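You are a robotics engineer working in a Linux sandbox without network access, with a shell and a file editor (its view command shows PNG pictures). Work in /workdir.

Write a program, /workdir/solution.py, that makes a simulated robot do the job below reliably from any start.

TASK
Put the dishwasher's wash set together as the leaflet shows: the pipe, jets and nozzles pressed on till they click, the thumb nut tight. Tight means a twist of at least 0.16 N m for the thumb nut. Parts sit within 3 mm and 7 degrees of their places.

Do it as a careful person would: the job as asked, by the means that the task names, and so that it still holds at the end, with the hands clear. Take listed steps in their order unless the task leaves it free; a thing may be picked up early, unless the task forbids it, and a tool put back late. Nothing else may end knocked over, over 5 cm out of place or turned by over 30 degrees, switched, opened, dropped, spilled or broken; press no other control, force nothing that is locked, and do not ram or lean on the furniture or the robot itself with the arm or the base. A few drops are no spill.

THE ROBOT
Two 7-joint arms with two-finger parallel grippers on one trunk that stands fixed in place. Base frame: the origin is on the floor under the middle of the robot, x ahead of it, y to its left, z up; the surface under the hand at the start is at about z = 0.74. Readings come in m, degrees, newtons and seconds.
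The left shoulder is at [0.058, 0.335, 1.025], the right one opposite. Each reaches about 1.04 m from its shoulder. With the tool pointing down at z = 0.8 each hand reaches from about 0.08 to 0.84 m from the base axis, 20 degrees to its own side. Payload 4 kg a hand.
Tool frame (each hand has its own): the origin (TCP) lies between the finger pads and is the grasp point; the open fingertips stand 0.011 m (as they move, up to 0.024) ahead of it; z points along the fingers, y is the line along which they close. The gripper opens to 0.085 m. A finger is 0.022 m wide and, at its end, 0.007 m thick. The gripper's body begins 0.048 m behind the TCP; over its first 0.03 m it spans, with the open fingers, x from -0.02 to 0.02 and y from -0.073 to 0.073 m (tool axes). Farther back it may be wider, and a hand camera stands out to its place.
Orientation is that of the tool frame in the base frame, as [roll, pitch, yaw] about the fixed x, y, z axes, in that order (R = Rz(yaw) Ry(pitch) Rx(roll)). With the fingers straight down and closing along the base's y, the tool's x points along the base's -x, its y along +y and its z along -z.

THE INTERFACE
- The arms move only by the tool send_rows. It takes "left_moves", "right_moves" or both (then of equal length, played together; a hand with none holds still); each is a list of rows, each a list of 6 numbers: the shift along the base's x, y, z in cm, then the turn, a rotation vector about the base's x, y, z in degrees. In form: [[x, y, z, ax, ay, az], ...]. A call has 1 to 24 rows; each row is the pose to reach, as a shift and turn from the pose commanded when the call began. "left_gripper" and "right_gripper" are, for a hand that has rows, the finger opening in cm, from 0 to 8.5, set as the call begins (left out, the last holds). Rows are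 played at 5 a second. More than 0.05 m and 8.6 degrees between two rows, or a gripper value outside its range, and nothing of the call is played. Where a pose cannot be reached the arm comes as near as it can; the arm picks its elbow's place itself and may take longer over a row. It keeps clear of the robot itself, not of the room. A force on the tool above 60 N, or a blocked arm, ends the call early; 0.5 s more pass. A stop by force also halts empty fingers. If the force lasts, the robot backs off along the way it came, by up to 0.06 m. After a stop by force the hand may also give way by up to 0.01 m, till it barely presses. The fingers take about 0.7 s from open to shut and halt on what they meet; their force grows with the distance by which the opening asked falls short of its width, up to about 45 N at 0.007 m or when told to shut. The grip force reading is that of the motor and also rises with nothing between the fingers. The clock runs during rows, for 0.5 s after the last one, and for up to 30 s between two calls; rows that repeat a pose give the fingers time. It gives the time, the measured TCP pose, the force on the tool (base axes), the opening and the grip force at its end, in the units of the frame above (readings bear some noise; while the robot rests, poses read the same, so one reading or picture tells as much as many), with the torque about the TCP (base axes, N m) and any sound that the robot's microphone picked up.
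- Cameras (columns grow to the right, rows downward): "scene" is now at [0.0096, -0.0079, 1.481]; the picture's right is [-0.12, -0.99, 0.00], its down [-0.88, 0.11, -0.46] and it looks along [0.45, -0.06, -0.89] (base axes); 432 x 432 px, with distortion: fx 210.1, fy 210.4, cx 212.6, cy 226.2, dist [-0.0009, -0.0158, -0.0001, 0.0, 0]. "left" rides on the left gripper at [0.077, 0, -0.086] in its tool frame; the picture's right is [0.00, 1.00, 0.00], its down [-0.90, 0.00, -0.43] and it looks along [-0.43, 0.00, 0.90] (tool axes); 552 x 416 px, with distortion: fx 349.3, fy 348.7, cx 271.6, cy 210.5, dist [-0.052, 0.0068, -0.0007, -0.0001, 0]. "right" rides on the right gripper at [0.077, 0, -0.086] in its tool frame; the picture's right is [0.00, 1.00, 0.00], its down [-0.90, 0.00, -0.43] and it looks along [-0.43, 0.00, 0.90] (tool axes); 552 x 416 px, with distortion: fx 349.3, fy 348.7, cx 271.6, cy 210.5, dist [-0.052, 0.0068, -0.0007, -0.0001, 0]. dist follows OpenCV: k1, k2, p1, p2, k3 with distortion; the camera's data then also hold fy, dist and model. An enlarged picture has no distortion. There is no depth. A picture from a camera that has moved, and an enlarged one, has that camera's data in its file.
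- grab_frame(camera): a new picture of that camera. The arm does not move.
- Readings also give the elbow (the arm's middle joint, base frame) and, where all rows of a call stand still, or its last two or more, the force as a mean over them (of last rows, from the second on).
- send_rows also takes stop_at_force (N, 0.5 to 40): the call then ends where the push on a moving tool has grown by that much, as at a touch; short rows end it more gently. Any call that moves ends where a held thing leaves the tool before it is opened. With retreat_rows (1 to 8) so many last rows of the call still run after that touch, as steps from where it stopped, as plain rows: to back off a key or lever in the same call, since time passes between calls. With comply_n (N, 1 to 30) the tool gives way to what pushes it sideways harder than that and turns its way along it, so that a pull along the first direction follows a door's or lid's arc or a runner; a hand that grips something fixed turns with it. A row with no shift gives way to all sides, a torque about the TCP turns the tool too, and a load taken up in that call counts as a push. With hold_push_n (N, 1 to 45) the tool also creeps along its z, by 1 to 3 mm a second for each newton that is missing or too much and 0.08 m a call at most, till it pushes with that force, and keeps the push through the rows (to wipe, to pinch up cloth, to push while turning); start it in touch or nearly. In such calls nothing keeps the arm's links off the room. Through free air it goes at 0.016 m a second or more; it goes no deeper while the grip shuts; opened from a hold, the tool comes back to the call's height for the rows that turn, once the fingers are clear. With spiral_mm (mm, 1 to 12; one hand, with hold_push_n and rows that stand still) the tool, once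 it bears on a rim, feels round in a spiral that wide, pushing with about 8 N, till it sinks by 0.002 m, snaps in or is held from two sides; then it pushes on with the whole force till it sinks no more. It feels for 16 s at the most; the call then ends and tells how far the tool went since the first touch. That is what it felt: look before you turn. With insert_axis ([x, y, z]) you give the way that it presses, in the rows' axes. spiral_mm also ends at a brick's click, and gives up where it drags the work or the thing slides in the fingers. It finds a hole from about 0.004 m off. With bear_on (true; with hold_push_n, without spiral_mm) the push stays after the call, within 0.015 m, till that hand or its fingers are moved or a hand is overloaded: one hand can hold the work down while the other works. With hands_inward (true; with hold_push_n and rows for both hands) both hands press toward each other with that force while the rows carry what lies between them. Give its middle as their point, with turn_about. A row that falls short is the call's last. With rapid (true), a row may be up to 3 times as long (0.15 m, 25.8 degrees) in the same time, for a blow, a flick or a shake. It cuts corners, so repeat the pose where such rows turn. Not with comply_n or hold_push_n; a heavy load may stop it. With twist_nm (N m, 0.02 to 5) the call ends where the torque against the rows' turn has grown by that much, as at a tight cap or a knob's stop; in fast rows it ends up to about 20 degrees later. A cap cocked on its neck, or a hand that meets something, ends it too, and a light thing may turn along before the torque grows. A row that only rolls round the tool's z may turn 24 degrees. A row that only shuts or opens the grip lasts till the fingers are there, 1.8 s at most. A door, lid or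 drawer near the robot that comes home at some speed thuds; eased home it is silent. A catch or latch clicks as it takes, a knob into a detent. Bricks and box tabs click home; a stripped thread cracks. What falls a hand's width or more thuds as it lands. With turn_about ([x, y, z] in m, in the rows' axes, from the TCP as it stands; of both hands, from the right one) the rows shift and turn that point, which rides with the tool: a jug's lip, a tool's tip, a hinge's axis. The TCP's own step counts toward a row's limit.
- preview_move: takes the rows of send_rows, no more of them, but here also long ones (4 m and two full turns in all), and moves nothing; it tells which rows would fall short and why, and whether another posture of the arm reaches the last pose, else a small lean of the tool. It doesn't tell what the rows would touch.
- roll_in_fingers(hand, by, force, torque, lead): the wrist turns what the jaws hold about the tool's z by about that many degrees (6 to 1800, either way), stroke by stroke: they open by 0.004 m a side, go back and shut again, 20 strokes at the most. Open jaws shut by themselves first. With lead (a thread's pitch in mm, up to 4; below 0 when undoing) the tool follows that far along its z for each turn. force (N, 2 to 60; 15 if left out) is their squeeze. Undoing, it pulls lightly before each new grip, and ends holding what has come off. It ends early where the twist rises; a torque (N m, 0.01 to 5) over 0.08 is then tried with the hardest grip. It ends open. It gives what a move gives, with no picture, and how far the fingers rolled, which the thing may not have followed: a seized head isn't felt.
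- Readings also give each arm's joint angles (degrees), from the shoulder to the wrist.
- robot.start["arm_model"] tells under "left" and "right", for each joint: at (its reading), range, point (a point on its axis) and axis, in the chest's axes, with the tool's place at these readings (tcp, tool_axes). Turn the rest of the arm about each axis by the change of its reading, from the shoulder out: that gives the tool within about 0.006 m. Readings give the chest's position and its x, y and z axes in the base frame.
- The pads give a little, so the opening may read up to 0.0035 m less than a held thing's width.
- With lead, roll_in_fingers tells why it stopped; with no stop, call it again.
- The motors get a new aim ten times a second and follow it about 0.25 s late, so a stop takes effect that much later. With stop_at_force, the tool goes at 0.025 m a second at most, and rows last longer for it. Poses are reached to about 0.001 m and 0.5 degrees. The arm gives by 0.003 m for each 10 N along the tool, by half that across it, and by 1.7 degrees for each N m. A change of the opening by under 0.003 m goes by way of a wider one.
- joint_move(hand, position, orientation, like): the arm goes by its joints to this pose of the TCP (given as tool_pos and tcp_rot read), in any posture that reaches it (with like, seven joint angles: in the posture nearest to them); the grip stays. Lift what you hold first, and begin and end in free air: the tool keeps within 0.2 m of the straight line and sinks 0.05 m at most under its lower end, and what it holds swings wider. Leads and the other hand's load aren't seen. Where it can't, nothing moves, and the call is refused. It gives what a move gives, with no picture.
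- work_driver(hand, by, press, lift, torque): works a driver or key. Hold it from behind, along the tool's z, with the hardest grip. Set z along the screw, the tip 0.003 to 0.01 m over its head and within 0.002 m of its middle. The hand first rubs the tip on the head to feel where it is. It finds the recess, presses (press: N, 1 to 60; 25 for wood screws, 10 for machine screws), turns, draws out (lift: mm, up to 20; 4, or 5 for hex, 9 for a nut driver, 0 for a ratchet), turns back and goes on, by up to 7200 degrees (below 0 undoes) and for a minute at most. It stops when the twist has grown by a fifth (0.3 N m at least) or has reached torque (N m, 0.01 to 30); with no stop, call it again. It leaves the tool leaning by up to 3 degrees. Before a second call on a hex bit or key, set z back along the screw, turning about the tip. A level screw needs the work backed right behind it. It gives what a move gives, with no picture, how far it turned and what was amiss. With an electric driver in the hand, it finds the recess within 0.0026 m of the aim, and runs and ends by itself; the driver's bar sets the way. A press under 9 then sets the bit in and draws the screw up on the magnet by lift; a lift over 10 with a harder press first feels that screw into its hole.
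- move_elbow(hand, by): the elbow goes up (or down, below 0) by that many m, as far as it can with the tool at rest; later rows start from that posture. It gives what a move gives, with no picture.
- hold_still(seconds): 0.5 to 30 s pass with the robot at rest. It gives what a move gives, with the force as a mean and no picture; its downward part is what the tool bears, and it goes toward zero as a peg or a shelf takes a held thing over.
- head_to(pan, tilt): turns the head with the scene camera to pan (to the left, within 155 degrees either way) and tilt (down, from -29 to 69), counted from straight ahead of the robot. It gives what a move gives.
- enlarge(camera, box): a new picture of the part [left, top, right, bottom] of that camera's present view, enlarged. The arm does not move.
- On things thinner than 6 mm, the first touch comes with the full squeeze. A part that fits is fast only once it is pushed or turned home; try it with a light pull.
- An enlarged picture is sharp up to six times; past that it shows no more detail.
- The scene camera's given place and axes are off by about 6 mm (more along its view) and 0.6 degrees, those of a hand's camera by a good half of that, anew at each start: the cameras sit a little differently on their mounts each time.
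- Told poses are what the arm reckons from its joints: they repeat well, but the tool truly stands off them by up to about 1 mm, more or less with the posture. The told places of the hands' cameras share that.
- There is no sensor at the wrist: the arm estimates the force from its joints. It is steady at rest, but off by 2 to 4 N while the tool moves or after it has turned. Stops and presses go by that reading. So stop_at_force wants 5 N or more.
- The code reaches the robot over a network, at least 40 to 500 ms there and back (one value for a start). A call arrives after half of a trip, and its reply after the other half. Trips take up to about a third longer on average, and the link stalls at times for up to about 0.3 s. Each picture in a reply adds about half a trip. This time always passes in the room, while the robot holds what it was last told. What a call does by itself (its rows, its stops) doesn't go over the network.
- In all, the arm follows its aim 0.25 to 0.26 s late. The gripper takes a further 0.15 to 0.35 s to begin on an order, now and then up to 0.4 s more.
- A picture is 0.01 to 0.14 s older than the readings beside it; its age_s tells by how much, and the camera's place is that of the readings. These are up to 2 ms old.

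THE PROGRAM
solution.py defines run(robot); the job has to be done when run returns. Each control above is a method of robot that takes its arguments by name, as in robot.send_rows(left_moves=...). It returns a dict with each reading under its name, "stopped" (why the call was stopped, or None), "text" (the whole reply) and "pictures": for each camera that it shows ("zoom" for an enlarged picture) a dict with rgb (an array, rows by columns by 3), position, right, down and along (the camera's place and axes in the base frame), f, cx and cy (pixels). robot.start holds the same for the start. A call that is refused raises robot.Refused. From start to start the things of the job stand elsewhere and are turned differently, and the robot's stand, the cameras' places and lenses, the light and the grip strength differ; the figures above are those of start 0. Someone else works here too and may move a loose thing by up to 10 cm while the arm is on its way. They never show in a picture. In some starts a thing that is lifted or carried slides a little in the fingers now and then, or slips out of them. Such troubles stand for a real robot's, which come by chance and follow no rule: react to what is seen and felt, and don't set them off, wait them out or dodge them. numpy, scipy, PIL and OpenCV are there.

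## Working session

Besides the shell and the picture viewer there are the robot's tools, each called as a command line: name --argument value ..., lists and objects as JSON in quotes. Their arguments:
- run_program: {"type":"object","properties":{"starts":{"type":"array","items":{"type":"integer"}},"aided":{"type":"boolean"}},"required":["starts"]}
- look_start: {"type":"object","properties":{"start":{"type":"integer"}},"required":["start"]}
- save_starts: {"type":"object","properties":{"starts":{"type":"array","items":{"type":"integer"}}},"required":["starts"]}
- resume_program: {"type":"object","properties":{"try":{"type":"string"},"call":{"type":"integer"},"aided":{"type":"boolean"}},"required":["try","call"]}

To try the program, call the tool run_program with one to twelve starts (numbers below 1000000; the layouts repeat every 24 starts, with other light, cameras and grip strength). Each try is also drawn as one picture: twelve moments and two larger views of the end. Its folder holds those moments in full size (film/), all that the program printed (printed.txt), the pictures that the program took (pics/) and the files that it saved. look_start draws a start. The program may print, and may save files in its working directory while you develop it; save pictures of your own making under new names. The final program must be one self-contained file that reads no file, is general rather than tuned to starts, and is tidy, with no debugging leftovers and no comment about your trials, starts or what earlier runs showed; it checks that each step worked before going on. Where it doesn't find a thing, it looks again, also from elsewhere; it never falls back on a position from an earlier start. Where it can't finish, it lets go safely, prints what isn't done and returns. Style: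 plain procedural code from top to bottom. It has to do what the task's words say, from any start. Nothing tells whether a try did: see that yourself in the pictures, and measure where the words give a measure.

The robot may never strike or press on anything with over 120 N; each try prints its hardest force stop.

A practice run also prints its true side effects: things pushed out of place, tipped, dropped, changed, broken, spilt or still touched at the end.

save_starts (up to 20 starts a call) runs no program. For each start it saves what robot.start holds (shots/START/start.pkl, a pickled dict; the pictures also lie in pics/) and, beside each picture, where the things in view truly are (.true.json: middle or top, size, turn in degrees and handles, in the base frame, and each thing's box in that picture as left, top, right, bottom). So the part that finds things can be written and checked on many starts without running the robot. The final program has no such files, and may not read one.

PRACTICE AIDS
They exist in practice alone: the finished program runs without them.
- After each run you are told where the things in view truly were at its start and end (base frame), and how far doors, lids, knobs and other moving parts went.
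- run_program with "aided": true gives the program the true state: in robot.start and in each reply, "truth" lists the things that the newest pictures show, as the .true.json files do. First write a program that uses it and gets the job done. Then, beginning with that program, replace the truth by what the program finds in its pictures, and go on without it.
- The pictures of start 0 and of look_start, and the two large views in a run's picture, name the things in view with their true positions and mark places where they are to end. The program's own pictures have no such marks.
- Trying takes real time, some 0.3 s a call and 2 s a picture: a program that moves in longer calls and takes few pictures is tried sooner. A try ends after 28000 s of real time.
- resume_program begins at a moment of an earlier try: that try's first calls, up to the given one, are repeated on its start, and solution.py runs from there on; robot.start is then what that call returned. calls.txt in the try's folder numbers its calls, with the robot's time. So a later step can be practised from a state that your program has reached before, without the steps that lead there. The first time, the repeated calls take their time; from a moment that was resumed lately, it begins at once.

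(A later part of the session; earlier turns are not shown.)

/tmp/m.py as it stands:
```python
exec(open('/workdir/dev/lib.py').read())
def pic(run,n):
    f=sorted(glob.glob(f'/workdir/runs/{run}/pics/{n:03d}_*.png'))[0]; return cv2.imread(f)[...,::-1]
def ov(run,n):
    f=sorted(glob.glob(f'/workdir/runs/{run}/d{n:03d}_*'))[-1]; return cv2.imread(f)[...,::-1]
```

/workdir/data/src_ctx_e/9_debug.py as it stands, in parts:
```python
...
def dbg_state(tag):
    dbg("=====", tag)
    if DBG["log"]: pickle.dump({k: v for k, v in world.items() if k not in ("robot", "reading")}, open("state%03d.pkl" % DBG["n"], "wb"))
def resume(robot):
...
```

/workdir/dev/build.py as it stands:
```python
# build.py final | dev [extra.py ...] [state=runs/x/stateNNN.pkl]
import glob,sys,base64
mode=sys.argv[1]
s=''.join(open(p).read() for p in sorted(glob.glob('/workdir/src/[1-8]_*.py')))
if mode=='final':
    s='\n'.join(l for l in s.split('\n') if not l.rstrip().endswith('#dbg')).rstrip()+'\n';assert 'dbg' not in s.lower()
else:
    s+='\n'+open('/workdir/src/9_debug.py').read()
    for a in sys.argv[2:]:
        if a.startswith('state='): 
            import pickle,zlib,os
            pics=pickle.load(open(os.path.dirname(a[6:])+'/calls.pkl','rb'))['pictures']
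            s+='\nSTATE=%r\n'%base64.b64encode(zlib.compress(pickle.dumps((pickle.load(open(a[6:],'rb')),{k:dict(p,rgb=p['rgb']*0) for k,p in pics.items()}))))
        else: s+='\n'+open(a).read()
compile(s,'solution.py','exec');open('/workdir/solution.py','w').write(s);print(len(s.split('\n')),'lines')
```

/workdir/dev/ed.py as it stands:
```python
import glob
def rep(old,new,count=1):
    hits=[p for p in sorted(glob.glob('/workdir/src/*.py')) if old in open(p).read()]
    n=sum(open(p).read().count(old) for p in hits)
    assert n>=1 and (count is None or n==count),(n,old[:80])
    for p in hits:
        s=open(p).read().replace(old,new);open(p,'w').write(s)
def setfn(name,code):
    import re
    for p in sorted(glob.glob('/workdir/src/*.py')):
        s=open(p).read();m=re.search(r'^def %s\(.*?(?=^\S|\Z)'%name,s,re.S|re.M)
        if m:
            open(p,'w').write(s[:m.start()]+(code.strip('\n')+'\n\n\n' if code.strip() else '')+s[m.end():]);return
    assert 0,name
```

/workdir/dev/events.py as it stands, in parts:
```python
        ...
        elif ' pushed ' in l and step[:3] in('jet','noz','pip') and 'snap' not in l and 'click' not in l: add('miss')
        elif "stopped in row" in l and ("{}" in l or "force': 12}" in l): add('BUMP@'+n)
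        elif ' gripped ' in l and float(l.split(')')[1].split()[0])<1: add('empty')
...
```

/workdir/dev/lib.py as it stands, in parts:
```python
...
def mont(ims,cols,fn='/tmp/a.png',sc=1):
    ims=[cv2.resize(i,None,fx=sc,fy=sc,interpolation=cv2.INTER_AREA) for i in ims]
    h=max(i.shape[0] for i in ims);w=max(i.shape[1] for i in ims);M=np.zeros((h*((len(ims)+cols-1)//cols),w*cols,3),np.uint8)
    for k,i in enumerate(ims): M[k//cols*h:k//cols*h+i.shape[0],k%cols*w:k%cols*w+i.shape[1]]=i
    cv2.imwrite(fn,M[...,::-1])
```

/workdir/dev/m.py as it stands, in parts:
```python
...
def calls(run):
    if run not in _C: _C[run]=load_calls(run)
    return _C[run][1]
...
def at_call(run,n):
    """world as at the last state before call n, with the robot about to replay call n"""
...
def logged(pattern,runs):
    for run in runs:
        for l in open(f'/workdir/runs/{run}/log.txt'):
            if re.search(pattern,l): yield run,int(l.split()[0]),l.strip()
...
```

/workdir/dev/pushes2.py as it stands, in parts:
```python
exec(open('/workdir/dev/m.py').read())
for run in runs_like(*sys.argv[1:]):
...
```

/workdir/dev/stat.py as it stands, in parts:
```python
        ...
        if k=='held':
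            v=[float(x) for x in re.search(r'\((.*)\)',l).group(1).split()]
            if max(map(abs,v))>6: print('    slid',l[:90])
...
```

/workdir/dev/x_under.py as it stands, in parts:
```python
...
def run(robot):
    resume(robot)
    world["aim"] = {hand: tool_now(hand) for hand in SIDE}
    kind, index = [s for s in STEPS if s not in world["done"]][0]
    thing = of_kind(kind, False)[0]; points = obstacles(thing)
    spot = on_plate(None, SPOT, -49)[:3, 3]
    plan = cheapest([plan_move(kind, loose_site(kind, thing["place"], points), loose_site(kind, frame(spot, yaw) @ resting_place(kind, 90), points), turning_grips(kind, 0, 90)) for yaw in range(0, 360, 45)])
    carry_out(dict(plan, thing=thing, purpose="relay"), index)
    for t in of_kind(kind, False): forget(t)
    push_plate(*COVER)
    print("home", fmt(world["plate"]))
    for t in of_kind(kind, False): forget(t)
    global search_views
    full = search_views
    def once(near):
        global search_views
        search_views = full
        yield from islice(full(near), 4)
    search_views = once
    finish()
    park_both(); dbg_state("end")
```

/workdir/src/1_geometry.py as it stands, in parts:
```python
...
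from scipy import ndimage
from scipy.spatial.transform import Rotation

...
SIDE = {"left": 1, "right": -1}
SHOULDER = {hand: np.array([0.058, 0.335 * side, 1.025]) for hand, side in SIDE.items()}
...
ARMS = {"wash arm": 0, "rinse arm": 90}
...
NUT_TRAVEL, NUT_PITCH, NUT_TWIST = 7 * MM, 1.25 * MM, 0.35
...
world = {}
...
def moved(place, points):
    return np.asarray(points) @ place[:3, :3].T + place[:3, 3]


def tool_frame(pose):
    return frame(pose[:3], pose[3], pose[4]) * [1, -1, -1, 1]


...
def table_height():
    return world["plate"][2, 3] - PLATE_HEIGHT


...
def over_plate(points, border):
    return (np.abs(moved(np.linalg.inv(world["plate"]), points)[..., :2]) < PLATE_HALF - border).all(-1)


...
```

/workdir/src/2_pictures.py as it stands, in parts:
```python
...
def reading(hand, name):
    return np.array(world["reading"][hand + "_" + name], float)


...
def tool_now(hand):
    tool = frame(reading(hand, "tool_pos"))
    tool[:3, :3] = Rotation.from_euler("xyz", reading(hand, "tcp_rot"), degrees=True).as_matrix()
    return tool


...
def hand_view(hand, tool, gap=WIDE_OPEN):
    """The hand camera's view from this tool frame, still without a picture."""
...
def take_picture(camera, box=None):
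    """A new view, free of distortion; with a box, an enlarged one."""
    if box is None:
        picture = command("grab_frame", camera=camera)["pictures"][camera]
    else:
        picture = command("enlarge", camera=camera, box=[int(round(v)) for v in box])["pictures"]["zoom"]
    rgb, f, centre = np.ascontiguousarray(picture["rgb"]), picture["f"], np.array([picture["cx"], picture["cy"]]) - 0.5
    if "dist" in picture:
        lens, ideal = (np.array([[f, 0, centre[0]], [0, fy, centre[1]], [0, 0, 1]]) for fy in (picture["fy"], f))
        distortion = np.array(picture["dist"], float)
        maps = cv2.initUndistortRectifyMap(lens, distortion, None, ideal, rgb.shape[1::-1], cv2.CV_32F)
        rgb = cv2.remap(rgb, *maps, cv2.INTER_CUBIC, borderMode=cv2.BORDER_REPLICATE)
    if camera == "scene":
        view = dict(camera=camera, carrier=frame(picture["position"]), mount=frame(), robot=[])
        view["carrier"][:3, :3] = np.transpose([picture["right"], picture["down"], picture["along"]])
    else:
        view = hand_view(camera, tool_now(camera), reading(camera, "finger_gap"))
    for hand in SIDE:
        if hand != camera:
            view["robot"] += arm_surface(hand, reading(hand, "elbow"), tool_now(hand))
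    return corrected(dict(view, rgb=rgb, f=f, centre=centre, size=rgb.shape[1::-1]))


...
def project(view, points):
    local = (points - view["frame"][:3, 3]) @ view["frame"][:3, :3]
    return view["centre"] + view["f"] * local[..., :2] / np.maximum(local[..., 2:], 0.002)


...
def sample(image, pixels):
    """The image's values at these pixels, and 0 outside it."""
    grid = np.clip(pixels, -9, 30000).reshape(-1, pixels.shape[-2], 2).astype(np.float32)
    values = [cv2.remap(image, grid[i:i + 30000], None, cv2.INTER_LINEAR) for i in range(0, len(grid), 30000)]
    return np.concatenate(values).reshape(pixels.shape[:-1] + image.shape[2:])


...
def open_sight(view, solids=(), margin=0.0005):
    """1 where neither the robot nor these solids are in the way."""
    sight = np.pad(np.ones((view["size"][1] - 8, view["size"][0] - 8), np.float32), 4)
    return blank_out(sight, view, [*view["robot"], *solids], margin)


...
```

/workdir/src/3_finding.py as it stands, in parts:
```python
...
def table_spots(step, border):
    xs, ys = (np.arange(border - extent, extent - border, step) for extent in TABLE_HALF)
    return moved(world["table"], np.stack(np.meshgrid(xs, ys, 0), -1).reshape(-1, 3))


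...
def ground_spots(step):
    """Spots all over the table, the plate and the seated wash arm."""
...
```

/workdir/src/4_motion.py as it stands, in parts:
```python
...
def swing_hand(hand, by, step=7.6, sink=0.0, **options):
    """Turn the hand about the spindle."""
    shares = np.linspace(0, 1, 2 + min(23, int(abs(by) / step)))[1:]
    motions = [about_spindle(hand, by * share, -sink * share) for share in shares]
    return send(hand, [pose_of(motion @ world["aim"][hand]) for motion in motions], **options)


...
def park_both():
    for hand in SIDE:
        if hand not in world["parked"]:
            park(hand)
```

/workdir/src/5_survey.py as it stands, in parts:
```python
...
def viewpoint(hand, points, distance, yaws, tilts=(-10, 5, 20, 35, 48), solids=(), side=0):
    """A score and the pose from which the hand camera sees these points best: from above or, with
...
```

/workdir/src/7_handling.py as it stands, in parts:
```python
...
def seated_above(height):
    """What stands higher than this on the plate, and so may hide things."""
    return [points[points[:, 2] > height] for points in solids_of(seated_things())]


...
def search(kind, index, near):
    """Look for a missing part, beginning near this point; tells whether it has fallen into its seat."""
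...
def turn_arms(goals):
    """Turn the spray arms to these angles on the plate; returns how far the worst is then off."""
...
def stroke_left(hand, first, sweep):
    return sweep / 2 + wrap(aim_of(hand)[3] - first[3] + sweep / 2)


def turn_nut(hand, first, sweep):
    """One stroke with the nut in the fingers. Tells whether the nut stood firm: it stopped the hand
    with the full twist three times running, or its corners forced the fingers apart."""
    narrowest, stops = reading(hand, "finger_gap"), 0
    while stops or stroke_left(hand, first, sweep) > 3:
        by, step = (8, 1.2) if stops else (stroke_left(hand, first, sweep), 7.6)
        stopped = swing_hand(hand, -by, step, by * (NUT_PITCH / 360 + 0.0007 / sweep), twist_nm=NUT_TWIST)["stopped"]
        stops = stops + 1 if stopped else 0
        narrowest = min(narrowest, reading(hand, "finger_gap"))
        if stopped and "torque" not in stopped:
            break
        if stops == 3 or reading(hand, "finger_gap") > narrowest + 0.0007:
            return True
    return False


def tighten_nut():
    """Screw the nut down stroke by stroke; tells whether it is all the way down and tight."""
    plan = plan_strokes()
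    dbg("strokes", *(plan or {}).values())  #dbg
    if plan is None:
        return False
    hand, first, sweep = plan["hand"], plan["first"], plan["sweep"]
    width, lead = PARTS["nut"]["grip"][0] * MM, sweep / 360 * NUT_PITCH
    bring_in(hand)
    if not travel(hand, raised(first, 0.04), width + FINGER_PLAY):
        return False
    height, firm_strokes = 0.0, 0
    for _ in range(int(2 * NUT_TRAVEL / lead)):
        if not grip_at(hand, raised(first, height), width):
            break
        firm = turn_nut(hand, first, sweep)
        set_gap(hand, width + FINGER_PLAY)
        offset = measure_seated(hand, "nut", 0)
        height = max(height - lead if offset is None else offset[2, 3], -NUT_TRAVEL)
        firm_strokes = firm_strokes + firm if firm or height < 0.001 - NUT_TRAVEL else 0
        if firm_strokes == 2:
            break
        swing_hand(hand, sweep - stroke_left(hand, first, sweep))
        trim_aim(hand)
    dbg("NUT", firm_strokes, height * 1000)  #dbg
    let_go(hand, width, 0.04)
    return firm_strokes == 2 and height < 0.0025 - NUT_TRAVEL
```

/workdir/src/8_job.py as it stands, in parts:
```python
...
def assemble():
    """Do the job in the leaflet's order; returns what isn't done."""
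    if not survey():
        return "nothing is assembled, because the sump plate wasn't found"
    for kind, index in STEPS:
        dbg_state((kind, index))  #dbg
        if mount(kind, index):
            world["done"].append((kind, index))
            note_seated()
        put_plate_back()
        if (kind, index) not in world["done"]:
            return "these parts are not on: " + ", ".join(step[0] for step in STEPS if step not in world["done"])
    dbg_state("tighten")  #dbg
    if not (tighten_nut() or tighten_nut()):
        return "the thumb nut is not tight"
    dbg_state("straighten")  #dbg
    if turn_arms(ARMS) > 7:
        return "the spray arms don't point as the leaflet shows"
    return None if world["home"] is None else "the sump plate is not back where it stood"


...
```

```bash
cd /workdir && cp -r src data/src_ctx_f && cat > /tmp/e.py <<'E'
exec(open('/workdir/dev/ed.py').read())
rep("from scipy.spatial.transform import Rotation","from scipy.spatial.distance import cdist\nfrom scipy.spatial.transform import Rotation")
setfn('search_views','''
def shown_in(view, spots):
    """For each of these spots, the chance that the view shows a part lying there."""
    chances = np.minimum(view["f"] / np.linalg.norm(spots - view["frame"][:3, 3], axis=1) / 900, 0.95)
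    for height in np.unique(spots[:, 2].round(3)):
        level = spots[:, 2].round(3) == height
        chances[level] *= sample(open_sight(view, seated_above(height + 0.01), 0.005), project(view, spots[level]))
    return chances


def search_views(near):
    """Views of the ground around this point, then of the whole table, then of where most is still unseen."""
    spots = ground_spots(0.02)
    spots = spots[~over_plate(spots, 0.015) | (spots[:, 2] > table_height() + 0.02)]
    spots = spots[cdist(spots, list(SHOULDER.values())).min(1) < 1.04]
    chances = (0.1 + np.linalg.norm((spots - near)[:, :2], axis=1)) ** -2
    for side in (0, 1, -1):
        yield look_at(spots[np.argsort(-chances)[:80]], 0.3, side)
    park_both()
    view = scan_table()
    patches = (cdist(spots, spots) < 0.13) & (np.abs(spots[:, 2] - spots[:, 2:]) < 0.01)
    for _ in range(25):
        if view:
            chances *= 1 - shown_in(view, spots)
            yield view
        patch = patches[(patches @ chances).argmax()]
        view = look_at(spots[patch & (chances > 0.25 * chances[patch].max())], 0.33)
        chances[patch] *= 0.4 if view else 0.1
''')
setfn('turn_nut','''
def turn_nut(hand, first, sweep, leg):
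    """One stroke with the nut in the fingers, in legs of this angle at most. Tells whether the nut stood firm:
    it stopped the hand with the full twist three times running, or its corners forced the fingers apart."""
    narrowest, stops = reading(hand, "finger_gap"), 0
    while stops or stroke_left(hand, first, sweep) > 3:
        by, step = (8, 1.2) if stops else (min(stroke_left(hand, first, sweep), leg), 7.6)
        stopped = swing_hand(hand, -by, step, by * (NUT_PITCH / 360 + 0.0007 / sweep), twist_nm=NUT_TWIST)["stopped"]
        stops = stops + 1 if stopped else 0
        narrowest = min(narrowest, reading(hand, "finger_gap"))
        if stopped and "torque" not in stopped:
            break
        if stops == 3 or reading(hand, "finger_gap") > narrowest + 0.0007:
            return True
    return False
''')
rep('''        firm = turn_nut(hand, first, sweep)
''','''        firm = turn_nut(hand, first, sweep, 18 if height < 0.001 - NUT_TRAVEL else 360)
''')
rep('''    if not (tighten_nut() or tighten_nut()):
        return "the thumb nut is not tight"
    dbg_state("straighten")  #dbg
    if turn_arms(ARMS) > 7:
        return "the spray arms don't point as the leaflet shows"
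    return None if world["home"] is None else "the sump plate is not back where it stood"
''','''    undone = [] if tighten_nut() or tighten_nut() else ["the thumb nut is not tight"]
    dbg_state("straighten")  #dbg
    if turn_arms(ARMS) > 7:
        undone.append("the spray arms don't point as the leaflet shows")
    if world["home"] is not None:
        undone.append("the sump plate is not back where it stood")
    return "; ".join(undone)
''')
E
python /tmp/e.py && python dev/build.py dev && cat dev/lib.py | head -30; cat > /tmp/t.py <<'E'
exec(open('/workdir/dev/m.py').read())
import time
ims=[]
def sim(run,n,nscan,near=None,N=16):
    global look_at,scan_table,park_both
    at_call(run,nscan);sv=real_scan()
    near=world['plate'][:3,3]+[.1,0,0] if near is None else np.array(near)
    scan_table=lambda:sv;park_both=lambda:None
    def look(points,distance,side=0):
        solids = seated_above(points[:, 2].max() + 0.01)
        ways = {hand: viewpoint(hand, points, distance, range(-120, 121, 30), solids=solids, side=side) for hand in SIDE}
        hand = max(ways, key=lambda hand: ways[hand][0]);aims.append((points.mean(0),ways[hand][0]))
        return None if ways[hand][0]<0 else hand_view(hand,tool_frame(ways[hand][1]))
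    look_at=look;aims=[]
    S=table_spots(.01,0);first=np.full(len(S),99);t=time.time()
    for i,v in enumerate(islice(search_views(near),N)):
        if v: first=np.minimum(first,np.where(shown_in(v,S)>(.7 if v['camera']!='scene' else 9),i,99))
    print(run,time.time()-t,[round(a[1],2) for a in aims])
    T=np.linalg.inv(world['table']);im=np.zeros((460,790,3),np.uint8);hs=shown_in(sv,S)>.3
    P=lambda p:tuple(int(a) for a in (np.array([395,230])-600*moved(T,p)[[1,0]]))
    for p,f,h in zip(S,first,hs):
        c=((70,70,70) if h else (255,0,0)) if f==99 else (0,255-int(f*200/N),int(f*255/N));cv2.circle(im,P(p),3,c,-1)
    for i,(a,s) in enumerate(aims):cv2.putText(im,str(i),P(a),0,.6,(255,255,255),2)
    ims.append(im)
real_scan=scan_table
sim('049_start130',28,35)
sim('049_start130',28,35,N=28)
C=calls('049_start121');n=[i+1 for i,c in enumerate(C) if c[0]=='grab_frame' and c[1]['camera']=='scene'];print(n)
sim('049_start121',n[-1],n[-1])
C=calls('045_start119');n=[i+1 for i,c in enumerate(C) if c[0]=='grab_frame' and c[1]['camera']=='scene'];print(n)
l=list(logged('SEARCH nozzle',['045_start119']));print(l[-2:])
sim('045_start119',n[-1],n[-1],[float(a) for a in re.search(r'\((.*)\)',l[0][2]).group(1).split()],N=28)
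mont(ims,2)
E
python /tmp/t.py
```

```text
2450 lines
# exec this to get the program's functions offline
import glob,pickle,os,shutil,sys,json
for _f in sorted(glob.glob('/workdir/src/[1-9]_*.py')): exec(compile(open(_f).read(),_f,'exec'))
np.set_printoptions(precision=4,suppress=True,linewidth=200)
def outdir(d='/tmp/o'):
    shutil.rmtree(d,ignore_errors=True);os.makedirs(d);DBG.update(out=d,log=False,n=0,k=0)
def load_calls(run):
    f=open(f'/workdir/runs/{run}/calls.pkl','rb');start=pickle.load(f);C=[]
    while True:
        try: c=pickle.load(f)
        except Exception: break
        C.append(c)
    return start,C
def decode(r):
    return dict(r,pictures={k:dict(p,rgb=cv2.imdecode(np.frombuffer(p['rgb'],np.uint8),1)) if isinstance(p['rgb'],bytes) else p for k,p in r.get('pictures',{}).items()})
class EndOfLog(BaseException): pass
class Replay:
    class Refused(Exception): pass
    def __init__(s,start,C): s.start=start;s.C=C;s.i=0
    def __getattr__(s,name):
        def f(**kw):
            if s.i>=len(s.C) or s.C[s.i][0]!=name: raise EndOfLog(f'call {s.i+1}: {name}')
            s.i+=1;return decode(s.C[s.i-1][2])
        return f
def mont(ims,cols,fn='/tmp/a.png',sc=1):
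    ims=[cv2.resize(i,None,fx=sc,fy=sc,interpolation=cv2.INTER_AREA) for i in ims]
    h=max(i.shape[0] for i in ims);w=max(i.shape[1] for i in ims);M=np.zeros((h*((len(ims)+cols-1)//cols),w*cols,3),np.uint8)
    for k,i in enumerate(ims): M[k//cols*h:k//cols*h+i.shape[0],k%cols*w:k%cols*w+i.shape[1]]=i
    cv2.imwrite(fn,M[...,::-1])
049_start130 6.247104644775391 [np.float64(0.96), np.float64(1.02), np.float64(1.02), np.float64(0.97), np.float64(-0.02), np.float64(0.75), np.float64(-0.01), np.float64(0.9), np.float64(1.0), np.float64(0.83), np.float64(0.98), np.float64(1.0), np.float64(0.21), np.float64(1.0), np.float64(0.11), np.float64(0.98), np.float64(0.21)]
049_start130 10.217588901519775 [np.float64(0.96), np.float64(1.02), np.float64(1.02), np.float64(0.97), np.float64(-0.02), np.float64(0.75), np.float64(-0.01), np.float64(0.9), np.float64(1.0), np.float64(0.83), np.float64(0.98), np.float64(1.0), np.float64(0.21), np.float64(1.0), np.float64(0.11), np.float64(0.98), np.float64(0.21), np.float64(0.33), np.float64(0.87), np.float64(0.76), np.float64(-0.11), np.float64(1.0), np.float64(-0.0), np.float64(0.24), np.float64(0.96), np.float64(0.78), np.float64(0.21), np.float64(0.03)]
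[1, 5]
049_start121 7.381932497024536 [np.float64(1.0), np.float64(1.04), np.float64(1.05), np.float64(0.53), np.float64(-0.02), np.float64(0.98), np.float64(0.22), np.float64(0.37), np.float64(1.0), np.float64(0.38), np.float64(-0.02), np.float64(0.96), np.float64(1.0), np.float64(0.92), np.float64(0.96), np.float64(0.16), np.float64(0.98)]
[1, 5, 314, 387, 469]
[('045_start119', 376, '376 913 SEARCH nozzle (0.639 0.0067 0.962)'), ('045_start119', 457, '457 1182 SEARCH nozzle (0.639 0.0067 0.962)')]
045_start119 21.015689849853516 [np.float64(0.98), np.float64(0.98), np.float64(1.06), np.float64(0.9), np.float64(0.69), np.float64(0.36), np.float64(0.74), np.float64(0.91), np.float64(0.62), np.float64(1.0), np.float64(0.04), np.float64(1.0), np.float64(0.96), np.float64(1.0), np.float64(-0.02), np.float64(0.98), np.float64(0.98), np.float64(0.36), np.float64(1.0), np.float64(0.72), np.float64(0.98), np.float64(0.31), np.float64(0.08), np.float64(1.0), np.float64(0.36), np.float64(0.63), np.float64(1.0), np.float64(0.98)]
```

View /tmp/a.png

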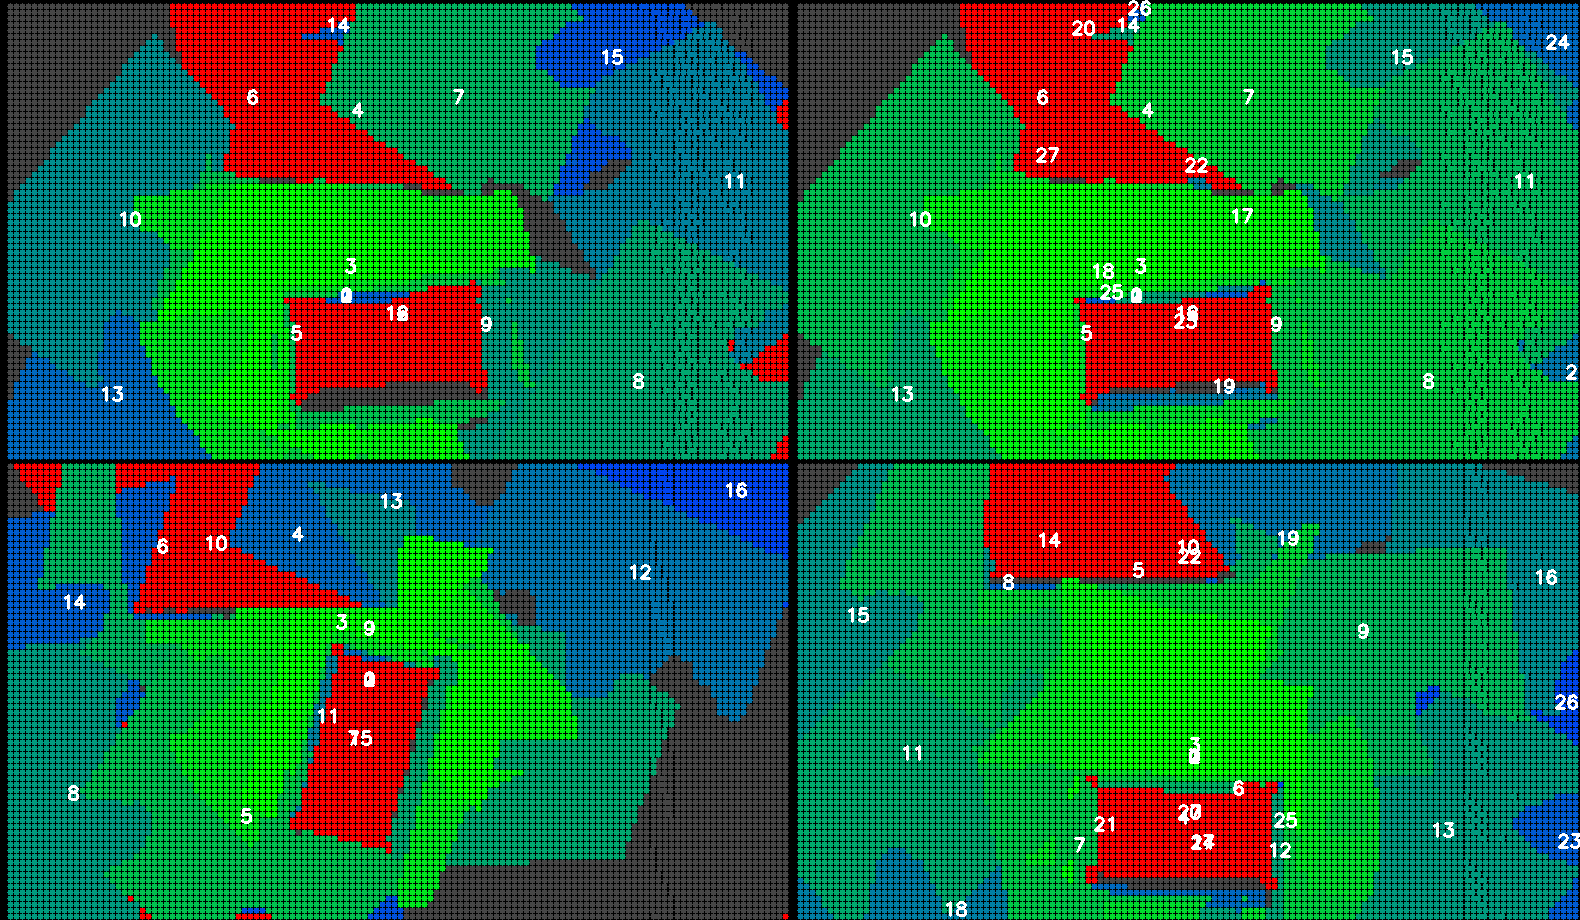

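```bash
cd /workdir && cat > dev/x_nut.py <<'E'
_run = run
def run(robot):
    if robot.start["t"] < 1:
        return _run(robot)
    resume(robot)
    world["aim"] = {hand: tool_now(hand) for hand in SIDE}
    dbg_state("tighten")
    print(tighten_nut(), turn_arms(ARMS))
    dbg_state("end")
E
python dev/build.py dev dev/x_nut.py state=runs/049_start125/state260.pkl
```

```text
2462 lines
```

resume_program --try "049_start125" --call 260

```text
start 125: the program ran to its end; ended at 850 s after 102 calls; force stops 0; side effects: none; picture: runs/050_start125/film.png
truly, at the start (base frame, m): sump plate middle [0.455, -0.106, 0.844], turned 80.0 degrees; filter basket middle [0.668, 0.022, 0.768], turned 132.0 degrees; filter basket middle [0.834, -0.232, 0.768], turned 153.0 degrees; bearing ring middle [0.583, 0.252, 0.745], turned -94.0 degrees; wash arm middle [0.509, 0.147, 0.752], turned 0.0 degrees; spacer middle [0.743, 0.191, 0.752], turned 39.0 degrees; rinse arm middle [0.477, -0.343, 0.75], turned -8.0 degrees; overflow pipe middle [0.393, -0.572, 0.771], turned 56.0 degrees; wash jet middle [0.679, 0.273, 0.748], turned -45.0 degrees; wash jet middle [0.465, 0.243, 0.748], turned -25.0 degrees; wash jet middle [0.399, 0.264, 0.748], turned 147.0 degrees; wash jet middle [0.444, 0.307, 0.748], turned -139.0 degrees; rinse nozzle middle [0.484, -0.425, 0.748], turned 84.0 degrees; rinse nozzle middle [0.46, -0.56, 0.748], turned -122.0 degrees; rinse nozzle middle [0.659, -0.232, 0.748], turned -155.0 degrees; rinse nozzle middle [0.319, -0.414, 0.748], turned -161.0 degrees
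truly, at the end (base frame, m): sump plate middle [0.455, -0.106, 0.844], turned 80.0 degrees; filter basket middle [0.475, -0.221, 0.782], turned 81.0 degrees; filter basket middle [0.513, -0.005, 0.782], turned 80.0 degrees; bearing ring middle [0.435, -0.102, 0.863], turned -134.0 degrees; wash arm middle [0.435, -0.102, 0.88], turned -100.0 degrees; spacer middle [0.435, -0.102, 0.904], turned -1.0 degrees; rinse arm middle [0.435, -0.102, 0.926], turned -9.0 degrees; overflow pipe middle [0.512, -0.116, 0.821], turned 107.0 degrees; wash jet middle [0.457, 0.021, 0.893], turned -85.0 degrees; wash jet middle [0.424, -0.166, 0.893], turned -67.0 degrees; wash jet middle [0.446, -0.038, 0.893], turned 122.0 degrees; wash jet middle [0.414, -0.225, 0.893], turned 165.0 degrees; rinse nozzle middle [0.546, -0.12, 0.939], turned 118.0 degrees; rinse nozzle middle [0.325, -0.085, 0.938], turned -57.0 degrees; rinse nozzle middle [0.493, -0.111, 0.939], turned -131.0 degrees; rinse nozzle middle [0.378, -0.093, 0.939], turned -125.0 degrees
True 0.5245857545127279
```

```bash
cd /workdir && grep "twist_nm\|NUT\|seated nut" runs/050_start125/log.txt | sed 's/stopped in row/ST/; s/(right hand).*//; s/{.*}//' | cut -c1-130 | tail -32; ls runs | tail -3; awk 'length>120 && !/#dbg$/ {print FILENAME": "FNR}' src/[1-8]*.py; cat src/1_geometry.py
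```

```text
35 697    >   [435.6 -102.8 966.0 y-15 t0] F (1.4 2.1 -1.2) T (-0.41 0.2 -0.56) gap 28.8
37 698 seated nut <0.2 0.2 -3.2 y-0.0 t0.0> 0.909
41 714    >   [435.3 -102.6 966.2 y-15 t0] F (4.8 2.1 1.1) T (-0.72 0.58 -0.48) gap 28.8
43 716 seated nut <0.1 0.1 -4.0 y-0.0 t0.0> 0.917
47 732    >   [435.5 -102.7 965.8 y-15 t0] F (0.7 1.8 3.1) T (-0.14 0.18 -0.46) gap 28.8
49 733 seated nut <-0.1 0.2 -4.8 y-0.0 t0.0> 0.917
53 749    >   [435.6 -102.6 964.0 y-15 t0] F (2.1 2.7 0) T (-0.48 0.3 -0.39) gap 28.8
55 751 seated nut <0.2 -0.0 -5.1 y-0.0 t0.0> 0.909
59 766    >   [435.7 -102.7 964.4 y-15 t0] F (0.5 0.9 3.6) T (-0.16 0.11 -0.33) gap 28.8
61 768 seated nut <0.2 0.2 -5.9 y-0.0 t0.0> 0.924
65 784    >   [435.6 -102.7 963.3 y-15 t0] F (2.3 2.2 2.4) T (-0.67 0.19 -0.5) gap 28.8
67 785 seated nut <0.1 0.3 -6.6 y-0.0 t0.0> 0.924
71 797    >   [435.2 -102.4 962.8 y147 t-0] F (-1.2 -1.2 -1.5) T (0.11 -0.01 -0.23) gap 28.3
72 798    >   [435.3 -102.3 962.8 y129 t0] F (1.2 1.6 0) T (-0.21 0.07 -0.01) gap 28.3
73 800    >   [435.4 -102.3 962.7 y111 t0] F (-0.7 0.7 0.1) T (-0.19 0.05 -0.12) gap 28.3
74 802    >   [435.5 -102.3 962.6 y93 t0] F (2.1 1 0.3) T (-0.07 0.26 0.01) gap 28.3
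75 803    >   [435.5 -102.4 962.6 y76 t0] F (0.1 -0.8 -0.1) T (0.29 0.01 -0.18) gap 28.3
76 805    >   [435.5 -102.4 962.5 y57 t0] F (1.1 1.4 -2.1) T (-0.31 0.1 0.13) gap 28.3
77 806    >   [435.7 -102.4 962.5 y39 t0] F (0 -0.9 1.6) T (-0.06 -0.02 -0.11) gap 28.3
78 808    >   [435.7 -102.5 962.4 y21 t-0] F (-0.4 -1.6 -0.7) T (0.21 -0.02 -0.13) gap 28.3
79 810    >   [435.7 -102.5 962.4 y4 t-0] F (0.6 0 0.1) T (-0.13 0.18 0.21) gap 28.3
80 812    >   [435.0 -102.6 962.3 y-15 t-0] F (-1.4 1.6 -0.1) T (-0.22 -0.32 0.01) gap 28.8
82 813 seated nut <0.0 0.1 -7.0 y-0.0 t0.0> 0.917
86 825    >   [435.3 -102.7 963.3 y148 t-0] F (-0.3 -1.2 -0.8) T (0.3 0.07 0.08) gap 26.9
87 827    >   [434.9 -102.2 963.1 y130 t0] F (0.1 2 -0.3) T (-0.38 -0.03 0.16) gap 28.3
89 828 seated nut <-0.0 -0.5 -6.9 y-0.0 t0.0> 0.924
93 836    >   [435.4 -102.8 963.6 y147 t-0] F (0.8 -1.1 -0.9) T (-0.04 0.04 -0.21) gap 28.1
94 838    >   [435.1 -102.5 963.5 y136 t0] F (1 2.1 1.4) T (-0.34 0.07 0.12) gap 27.1 ST 3 
95 839    >   [434.9 -102.3 963.5 y136 t0] F (-0.1 -0.9 -1.3) T (0.21 -0.05 0.01) gap 27.6 ST 3 
96 841    >   [435.0 -102.3 963.5 y135 t0] F (0.2 1 0.6) T (-0.24 0.01 0.2) gap 27.6 ST 3 
98 843 seated nut <-0.1 -0.4 -7.1 y-0.0 t0.0> 0.97
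98 843 NUT 2 -7
049_start130
049_start131
050_start125
"""Put the dishwasher's wash set together with a two-armed robot.

The head camera surveys the table. Each hand camera is calibrated on the sump plate and then
measures every part before it is gripped, while it is held and after it has been seated.

Lengths are in metres and angles in degrees; only the drawings of the things are in millimetres.
A hand's pose is [x, y, z, yaw, tilt]: yaw is the direction of its camera side, and a positive tilt
swings the fingers toward that side. A thing's place is a 4 x 4 frame at the middle of its
underside; the plate's frame is at the middle of its top, with x along its length.
"""
from itertools import islice, product

import cv2
import numpy as np
from scipy import ndimage
from scipy.spatial.distance import cdist
from scipy.spatial.transform import Rotation

MM = 0.001
TABLE_Z, TABLE_HALF = 0.74, np.array([0.378, 0.65])
SIDE = {"left": 1, "right": -1}
SHOULDER = {hand: np.array([0.058, 0.335 * side, 1.025]) for hand, side in SIDE.items()}
UPPER_ARM, FOREARM, WRIST_TO_TCP = 0.4208, 0.3143, 0.3095
FOREARM_BOX = np.array([[(0, -0.05, -0.05), (FOREARM, 0.05, 0.05)]])
CAMERA_POSITION, CAMERA_PITCH = (0.077, 0.0, -0.086), 25.5
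WIDE_OPEN = 0.085
FINGER_PLAY = 0.012
HOVER, TRAVEL_TOP = 0.07, TABLE_Z + 0.38
AMPLE_ROOM = 0.03
WALL_GAP = 0.2
SURE = 0.85
TILTS, STEEP_TILTS = (0, 10, -10, 20, -20, 28, -28, 36, 44), (-38, 52, 60)
TILT_RANGE = (-42, 60)

PLATE_HALF, PLATE_HEIGHT = np.array([165, 95]) * MM, 49 * MM
SPINDLE = (0, 20)
SOCKET = (0, -58)
HOLES = [(-110, -40), (110, -40)]

# body: (radius, height) profiles of the turned pieces; top, underside: circles that show there;
# bar: half length, half width at the hub and at the end, height; studs: distances from the hub;
# grip: width, and height of the fingertips; entry: how far the part travels into its seat;
# seat: how high its underside then is above the plate; rests: how it may lean when it has fallen;
# rolls: how far a spray arm may then be turned about its length.
PARTS = {
    "basket": dict(body=[[(19, 0), (21.3, 3), (21.3, 35)], [(27.7, 35.5), (27.7, 38.2)]], top=[(17, 38.4)],
                   colour="red", grip=(9, 42), entry=35, seat=-35, rests=(79, 143)),
    "pipe": dict(body=[[(13, 0), (13.7, 2), (13.7, 15)], [(16.9, 15), (16.9, 61), (16, 62)]],
                 top=[(10.3, 61.3)], underside=[(10.8, 0)],
                 colour="grey", grip=(34, 34), entry=10, seat=1.5, rests=(90, 180), clicks=True),
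    "ring": dict(body=[[(15.2, 0), (15.9, 0.8), (15.9, 9.2), (15.2, 10)]],
                 top=[(6.3, 9.2)], underside=[(6.3, 0.8)],
                 colour="white", grip=(32, 1.5), entry=91, seat=69, rests=(90,), reversible=True),
    "wash arm": dict(body=[[(21, 0), (21, 24)]], top=[(20.25, 24), (7.1, 24)], underside=[(6.8, 0)],
                     bar=(150, 16, 10.7, 16), studs=(65, 125), stud=(4.5, 23), slant=12,
                     colour="steel", grip=(42, 9), entry=81, seat=79, rests=(10, 20), rolls=(90, 180)),
    "jet": dict(body=[[(9.4, 0.2), (9.55, 12.6), (4.7, 17)]], top=[(2.85, 17)], underside=[(4.8, 0.8)],
                colour="blue", grip=(19, 2.5), entry=7, seat=95, rests=(90, 137, 180), clicks=True),
    "spacer": dict(body=[[(11.3, 0), (12, 0.7), (12, 23.3), (11.3, 24)]],
                   top=[(6.3, 23.2)], underside=[(6.3, 0.8)],
                   colour="black", grip=(24, 8), entry=57, seat=103, rests=(90,), reversible=True),
    "rinse arm": dict(body=[[(16, 0), (16, 18)]], top=[(15.2, 18), (7.1, 18)], underside=[(6.8, 0)],
                      bar=(140, 7, 7, 14), studs=(58, 112), stud=(3, 21), slant=25,
                      colour="steel", grip=(32, 3), entry=33, seat=127, rests=(10, 20), rolls=(90, 167)),
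    "nozzle": dict(body=[[(6.95, 0.2), (7.09, 12.4), (3.4, 16.8)]], top=[(2.07, 16.8)], underside=[(3.3, 0.8)],
                   colour="yellow", grip=(14, 2.5), entry=7, seat=141, rests=(90, 130, 180), clicks=True),
    "nut": dict(body=[[(8.5, 0), (8.5, 5)], [(14.5, 5), (14.5, 15), (13.8, 15.6)]],
                top=[(14, 15.5), (4.35, 15.6)], underside=[(8.5, 0), (4.35, 0)],
                colour="yellow", grip=(29, 5), entry=7, seat=153, rests=(40, 90, 180)),
}
ARMS = {"wash arm": 0, "rinse arm": 90}
CARRIER = {"jet": "wash arm", "nozzle": "rinse arm"}
STEPS = [(kind, index) for kind in PARTS for index in range({"basket": 2, "jet": 4, "nozzle": 4}.get(kind, 1))]
NUT_TRAVEL, NUT_PITCH, NUT_TWIST = 7 * MM, 1.25 * MM, 0.35

# What the program knows at the moment; run() fills it.
world = {}


# ---------------------------------------------------------------- frames and shapes

def wrap(angle, period=360):
    return (angle + period / 2) % period - period / 2


def heading(vector):
    return np.degrees(np.arctan2(vector[1], vector[0]))


def toward(angle):
    angle = np.radians(angle)
    return np.stack([np.cos(angle), np.sin(angle), 0 * angle], -1)


def unit(vectors):
    return vectors / (np.linalg.norm(vectors, axis=-1, keepdims=True) + 1e-12)


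def frame(position=(0, 0, 0), yaw=0.0, pitch=0.0):
    (cy, cp), (sy, sp) = np.cos(np.radians([yaw, pitch])), np.sin(np.radians([yaw, pitch]))
    return np.array([[cy * cp, -sy, -cy * sp, position[0]], [sy * cp, cy, -sy * sp, position[1]],
                     [sp, 0, cp, position[2]], [0, 0, 0, 1]])


def nudge(shift=(0, 0, 0), turn=(0, 0, 0)):
    """The frame of a shift and a rotation vector, or the frames of many."""
    result = np.zeros(np.shape(turn)[:-1] + (4, 4)) + np.eye(4)
    result[..., :3, :3], result[..., :3, 3] = Rotation.from_rotvec(turn, degrees=True).as_matrix(), shift
    return result


def lean_of(place):
    return np.degrees(np.arccos(np.clip(place[2, 2], -1, 1)))


def moved(place, points):
    return np.asarray(points) @ place[:3, :3].T + place[:3, 3]


def tool_frame(pose):
    return frame(pose[:3], pose[3], pose[4]) * [1, -1, -1, 1]


def pose_of(tool):
    return np.array([*tool[:3, 3], heading([-tool[1, 1], tool[0, 1]]), heading([-tool[2, 2], tool[2, 0]])])


def raised(pose, height):
    return pose + [0, 0, height, 0, 0]


def between(a, b, step):
    a, b = np.array(a, float), np.array(b, float)
    return np.linspace(a, b, 2 + int(np.linalg.norm(b - a, axis=-1).max() / step))


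def turned(profile, centre=(0, 0)):
    """Surface points of a convex turned piece."""
    rings = np.vstack([between(a, b, 6) for a, b in zip(profile, profile[1:] + [(2, profile[-1][1])])])
    return np.vstack([r * toward(np.arange(0, 360, 10)) + [*centre, z] for r, z in rings]) * MM


def bar(length, near, far, bottom, top):
    """Surface points of a bar along x that tapers from its middle to both ends."""
    sections = [[(x, -w, bottom), (x, -w, top), (x, w, top), (x, w, bottom)]
                for x, w in [(-length, far), (0, near), (length, far)]]
    rails = np.vstack([between(a, b, 6) for a, b in zip(sections, sections[1:])])
    return np.vstack([between(rails[:, i], rails[:, i + 1], 6) for i in range(3)]).reshape(-1, 3) * MM


def on_leaflet(across, up):
    """Points on the leaflet's leaning board, measured from the middle of its lower edge."""
    across, up = np.meshgrid(across, up)
    return np.stack([0.512 * up, across, 0.859 * up], -1).reshape(-1, 3) * MM


def build_solids():
    """Every thing as a list of convex pieces."""
    solids = {kind: [turned(profile) for profile in part["body"]] for kind, part in PARTS.items()}
    solids["basket"].append(np.vstack([bar(21.3, 4, 4, 38, 54.5), bar(19.8, 2.5, 2.5, 54.5, 56)]))
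    for kind in ARMS:
        (length, near, far, top), (radius, height) = PARTS[kind]["bar"], PARTS[kind]["stud"]
        solids[kind].append(bar(length, near, far, 0, top))
        solids[kind] += [turned([(radius, top), (radius, height)], (end * x, 0))
                         for x in PARTS[kind]["studs"] for end in (-1, 1)]
    solids["plate"] = [bar(165, 95, 95, -4, 0), turned([(19, 0), (19, 11)], SOCKET),
                       turned([(15, 0), (15, 69)], SPINDLE), turned([(6, 69), (6, 146), (4, 160)], SPINDLE)]
    solids["plate"] += [turned([(11, -49), (8, -4)], (x, y)) for x in (-150, 150) for y in (-80, 80)]
    solids["leaflet"] = [on_leaflet(np.linspace(-215, 215, 40), np.linspace(0, 305, 28))]
    return solids


SOLIDS = build_solids()
FLAT_PIECES = [("plate", 0), ("wash arm", 1)]


def fingertip(gap):
    """How far the fingertips stand ahead of the TCP at this opening."""
    return np.sqrt(0.0571 ** 2 - (gap / 2 - 0.0049) ** 2) - 0.0325


def hand_boxes(gap):
    """The hand as boxes [low corner, high corner] in its tool frame, the two pads first."""
    tip, half = fingertip(gap), gap / 2
    fingers = [(0.011, half, half + 0.008, tip - 0.012, tip),
               (0.011, half, half + 0.016, tip - 0.028, tip - 0.012),
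               (0.012, half, half + 0.024, tip - 0.04, tip - 0.028),
               (0.02, half, half + 0.032, tip - 0.06, tip - 0.04),
               (0.02, half, min(half + 0.05, 0.075), -0.06, tip - 0.06)]
    boxes = [[(-x, min(side * near, side * far), back), (x, max(side * near, side * far), front)]
             for x, near, far, back, front in fingers for side in (-1, 1)]
    body = [(-0.02, 0.02, 0.062 + 0.14 * gap, -0.1, -0.048), (-0.038, 0.038, 0.038, -0.16, -0.083),
            (-0.046, 0.046, 0.046, -0.36, -0.14), (0.06, 0.1, 0.024, -0.115, -0.078),
            (0.03, 0.07, 0.01, -0.13, -0.098), (0.03, 0.08, 0.047, -0.165, -0.13),
            (-0.058, -0.03, 0.02, -0.12, -0.072)]
    return np.array(boxes + [[(x0, -y, back), (x1, y, front)] for x0, x1, y, back, front in body])


def corners(boxes):
    return np.stack([boxes[:, [i & 1, i >> 1 & 1, i >> 2], [0, 1, 2]] for i in range(8)], 1)


def arm_surface(hand, elbow, tool):
    """Surface points of the upper arm, the forearm and the hand, drawn generously."""
    wrist, palm = moved(tool, [(0, 0, -WRIST_TO_TCP), (0.015, 0, -0.075)])
    ball = np.vstack([np.cos(a) * toward(np.arange(0, 360, 30)) + [0, 0, np.sin(a)] for a in np.linspace(-1.3, 1.3, 5)])
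    links = [(SHOULDER[hand] + 0.075 * ball, elbow + 0.07 * ball), (elbow + 0.07 * ball, wrist + 0.06 * ball),
             (wrist + 0.06 * ball, palm + 0.11 * ball)]
    return [between(a, b, 0.03).reshape(-1, 3) for a, b in links]


def on_plate(hand, xy=(0, 0), height=0, yaw=0):
    """A place on the plate, where this hand has measured it."""
    return world["plate_for"].get(hand, world["plate"]) @ frame(np.array([*xy, height]) * MM, yaw)


def about_spindle(hand, turn, rise=0.0):
    """The motion that turns things about the spindle."""
    return on_plate(hand, SPINDLE) @ frame((0, 0, rise), turn) @ np.linalg.inv(on_plate(hand, SPINDLE))


def table_height():
    return world["plate"][2, 3] - PLATE_HEIGHT


def of_kind(kind, seated):
    return [thing for thing in world["things"] if thing["kind"] == kind and thing["seated"] == seated]


def seated_things():
    return [thing for thing in world["things"] if thing["seated"]]


def mounted_arms():
    return [arm for arm in ARMS if (arm, 0) in world["done"]]


def nearest_loose(kind, place, within):
    ways = [(np.linalg.norm((thing["place"] - place)[:2, 3]), thing) for thing in of_kind(kind, False)]
    return min(ways + [(within, None)], key=lambda way: way[0])[1]


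def body_of(kind):
    return SOLIDS[kind][:len(PARTS[kind]["body"])]


def radius_of(kind):
    return max(radius for profile in PARTS[kind]["body"] for radius, _ in profile) * MM


def bounds_of(kind):
    return np.array([(points.min(0), points.max(0)) for points in SOLIDS[kind]])


def middle_of(kind, place):
    return moved(place, (0, 0, np.vstack(SOLIDS[kind])[:, 2].max() / 2))


def lowest_of(kind, place):
    return moved(place, np.vstack(SOLIDS[kind] if kind in ARMS else body_of(kind)))[:, 2].min()


def resting_place(kind, lean, roll=0):
    """The place of a part that leans on level ground, with its middle above the origin."""
    place = frame(pitch=lean) @ nudge(turn=(roll, 0, 0))
    return frame((*-middle_of(kind, place)[:2], -lowest_of(kind, place))) @ place


def roll_of(kind, place):
    """Whether a spray arm lies upright (0), on its side (90) or on its back (180)."""
    return 90 * round(abs(heading(place[2, [2, 1]])) / 90) if kind in ARMS else 0


def at_rest(kind, place, lean):
    """The place of the part on the same spot of the ground, with another lean."""
    spot = (*middle_of(kind, place)[:2], lowest_of(kind, place))
    return frame(spot, heading(place[:, 1]) - 90) @ resting_place(kind, lean)


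def nearest_rest(kind, lean):
    return min((0, *PARTS[kind]["rests"]), key=lambda rest: abs(rest - lean))


def over_plate(points, border):
    return (np.abs(moved(np.linalg.inv(world["plate"]), points)[..., :2]) < PLATE_HALF - border).all(-1)


def over_table(points, border):
    return (np.abs(moved(np.linalg.inv(world["table"]), points)[..., :2]) < TABLE_HALF - border).all(-1)


def has_fallen(kind, place):
    return lean_of(place) > (7 if kind == "basket" else 30)


def spins_freely(kind, place):
    """Whether the part looks the same from all sides at this place."""
    return kind != "basket" and kind not in ARMS and abs(place[2, 2]) > 0.9998


def remember(kind, place, seated=False, score=SURE, inspected=False):
    score = min(score, SURE) + inspected
    world["things"].append(dict(kind=kind, place=place, seated=seated, score=score, inspected=inspected))


def forget(thing):
    world["things"] = [other for other in world["things"] if other is not thing]
```

```bash
cd /workdir && python dev/build.py dev
```

```text
2450 lines
```

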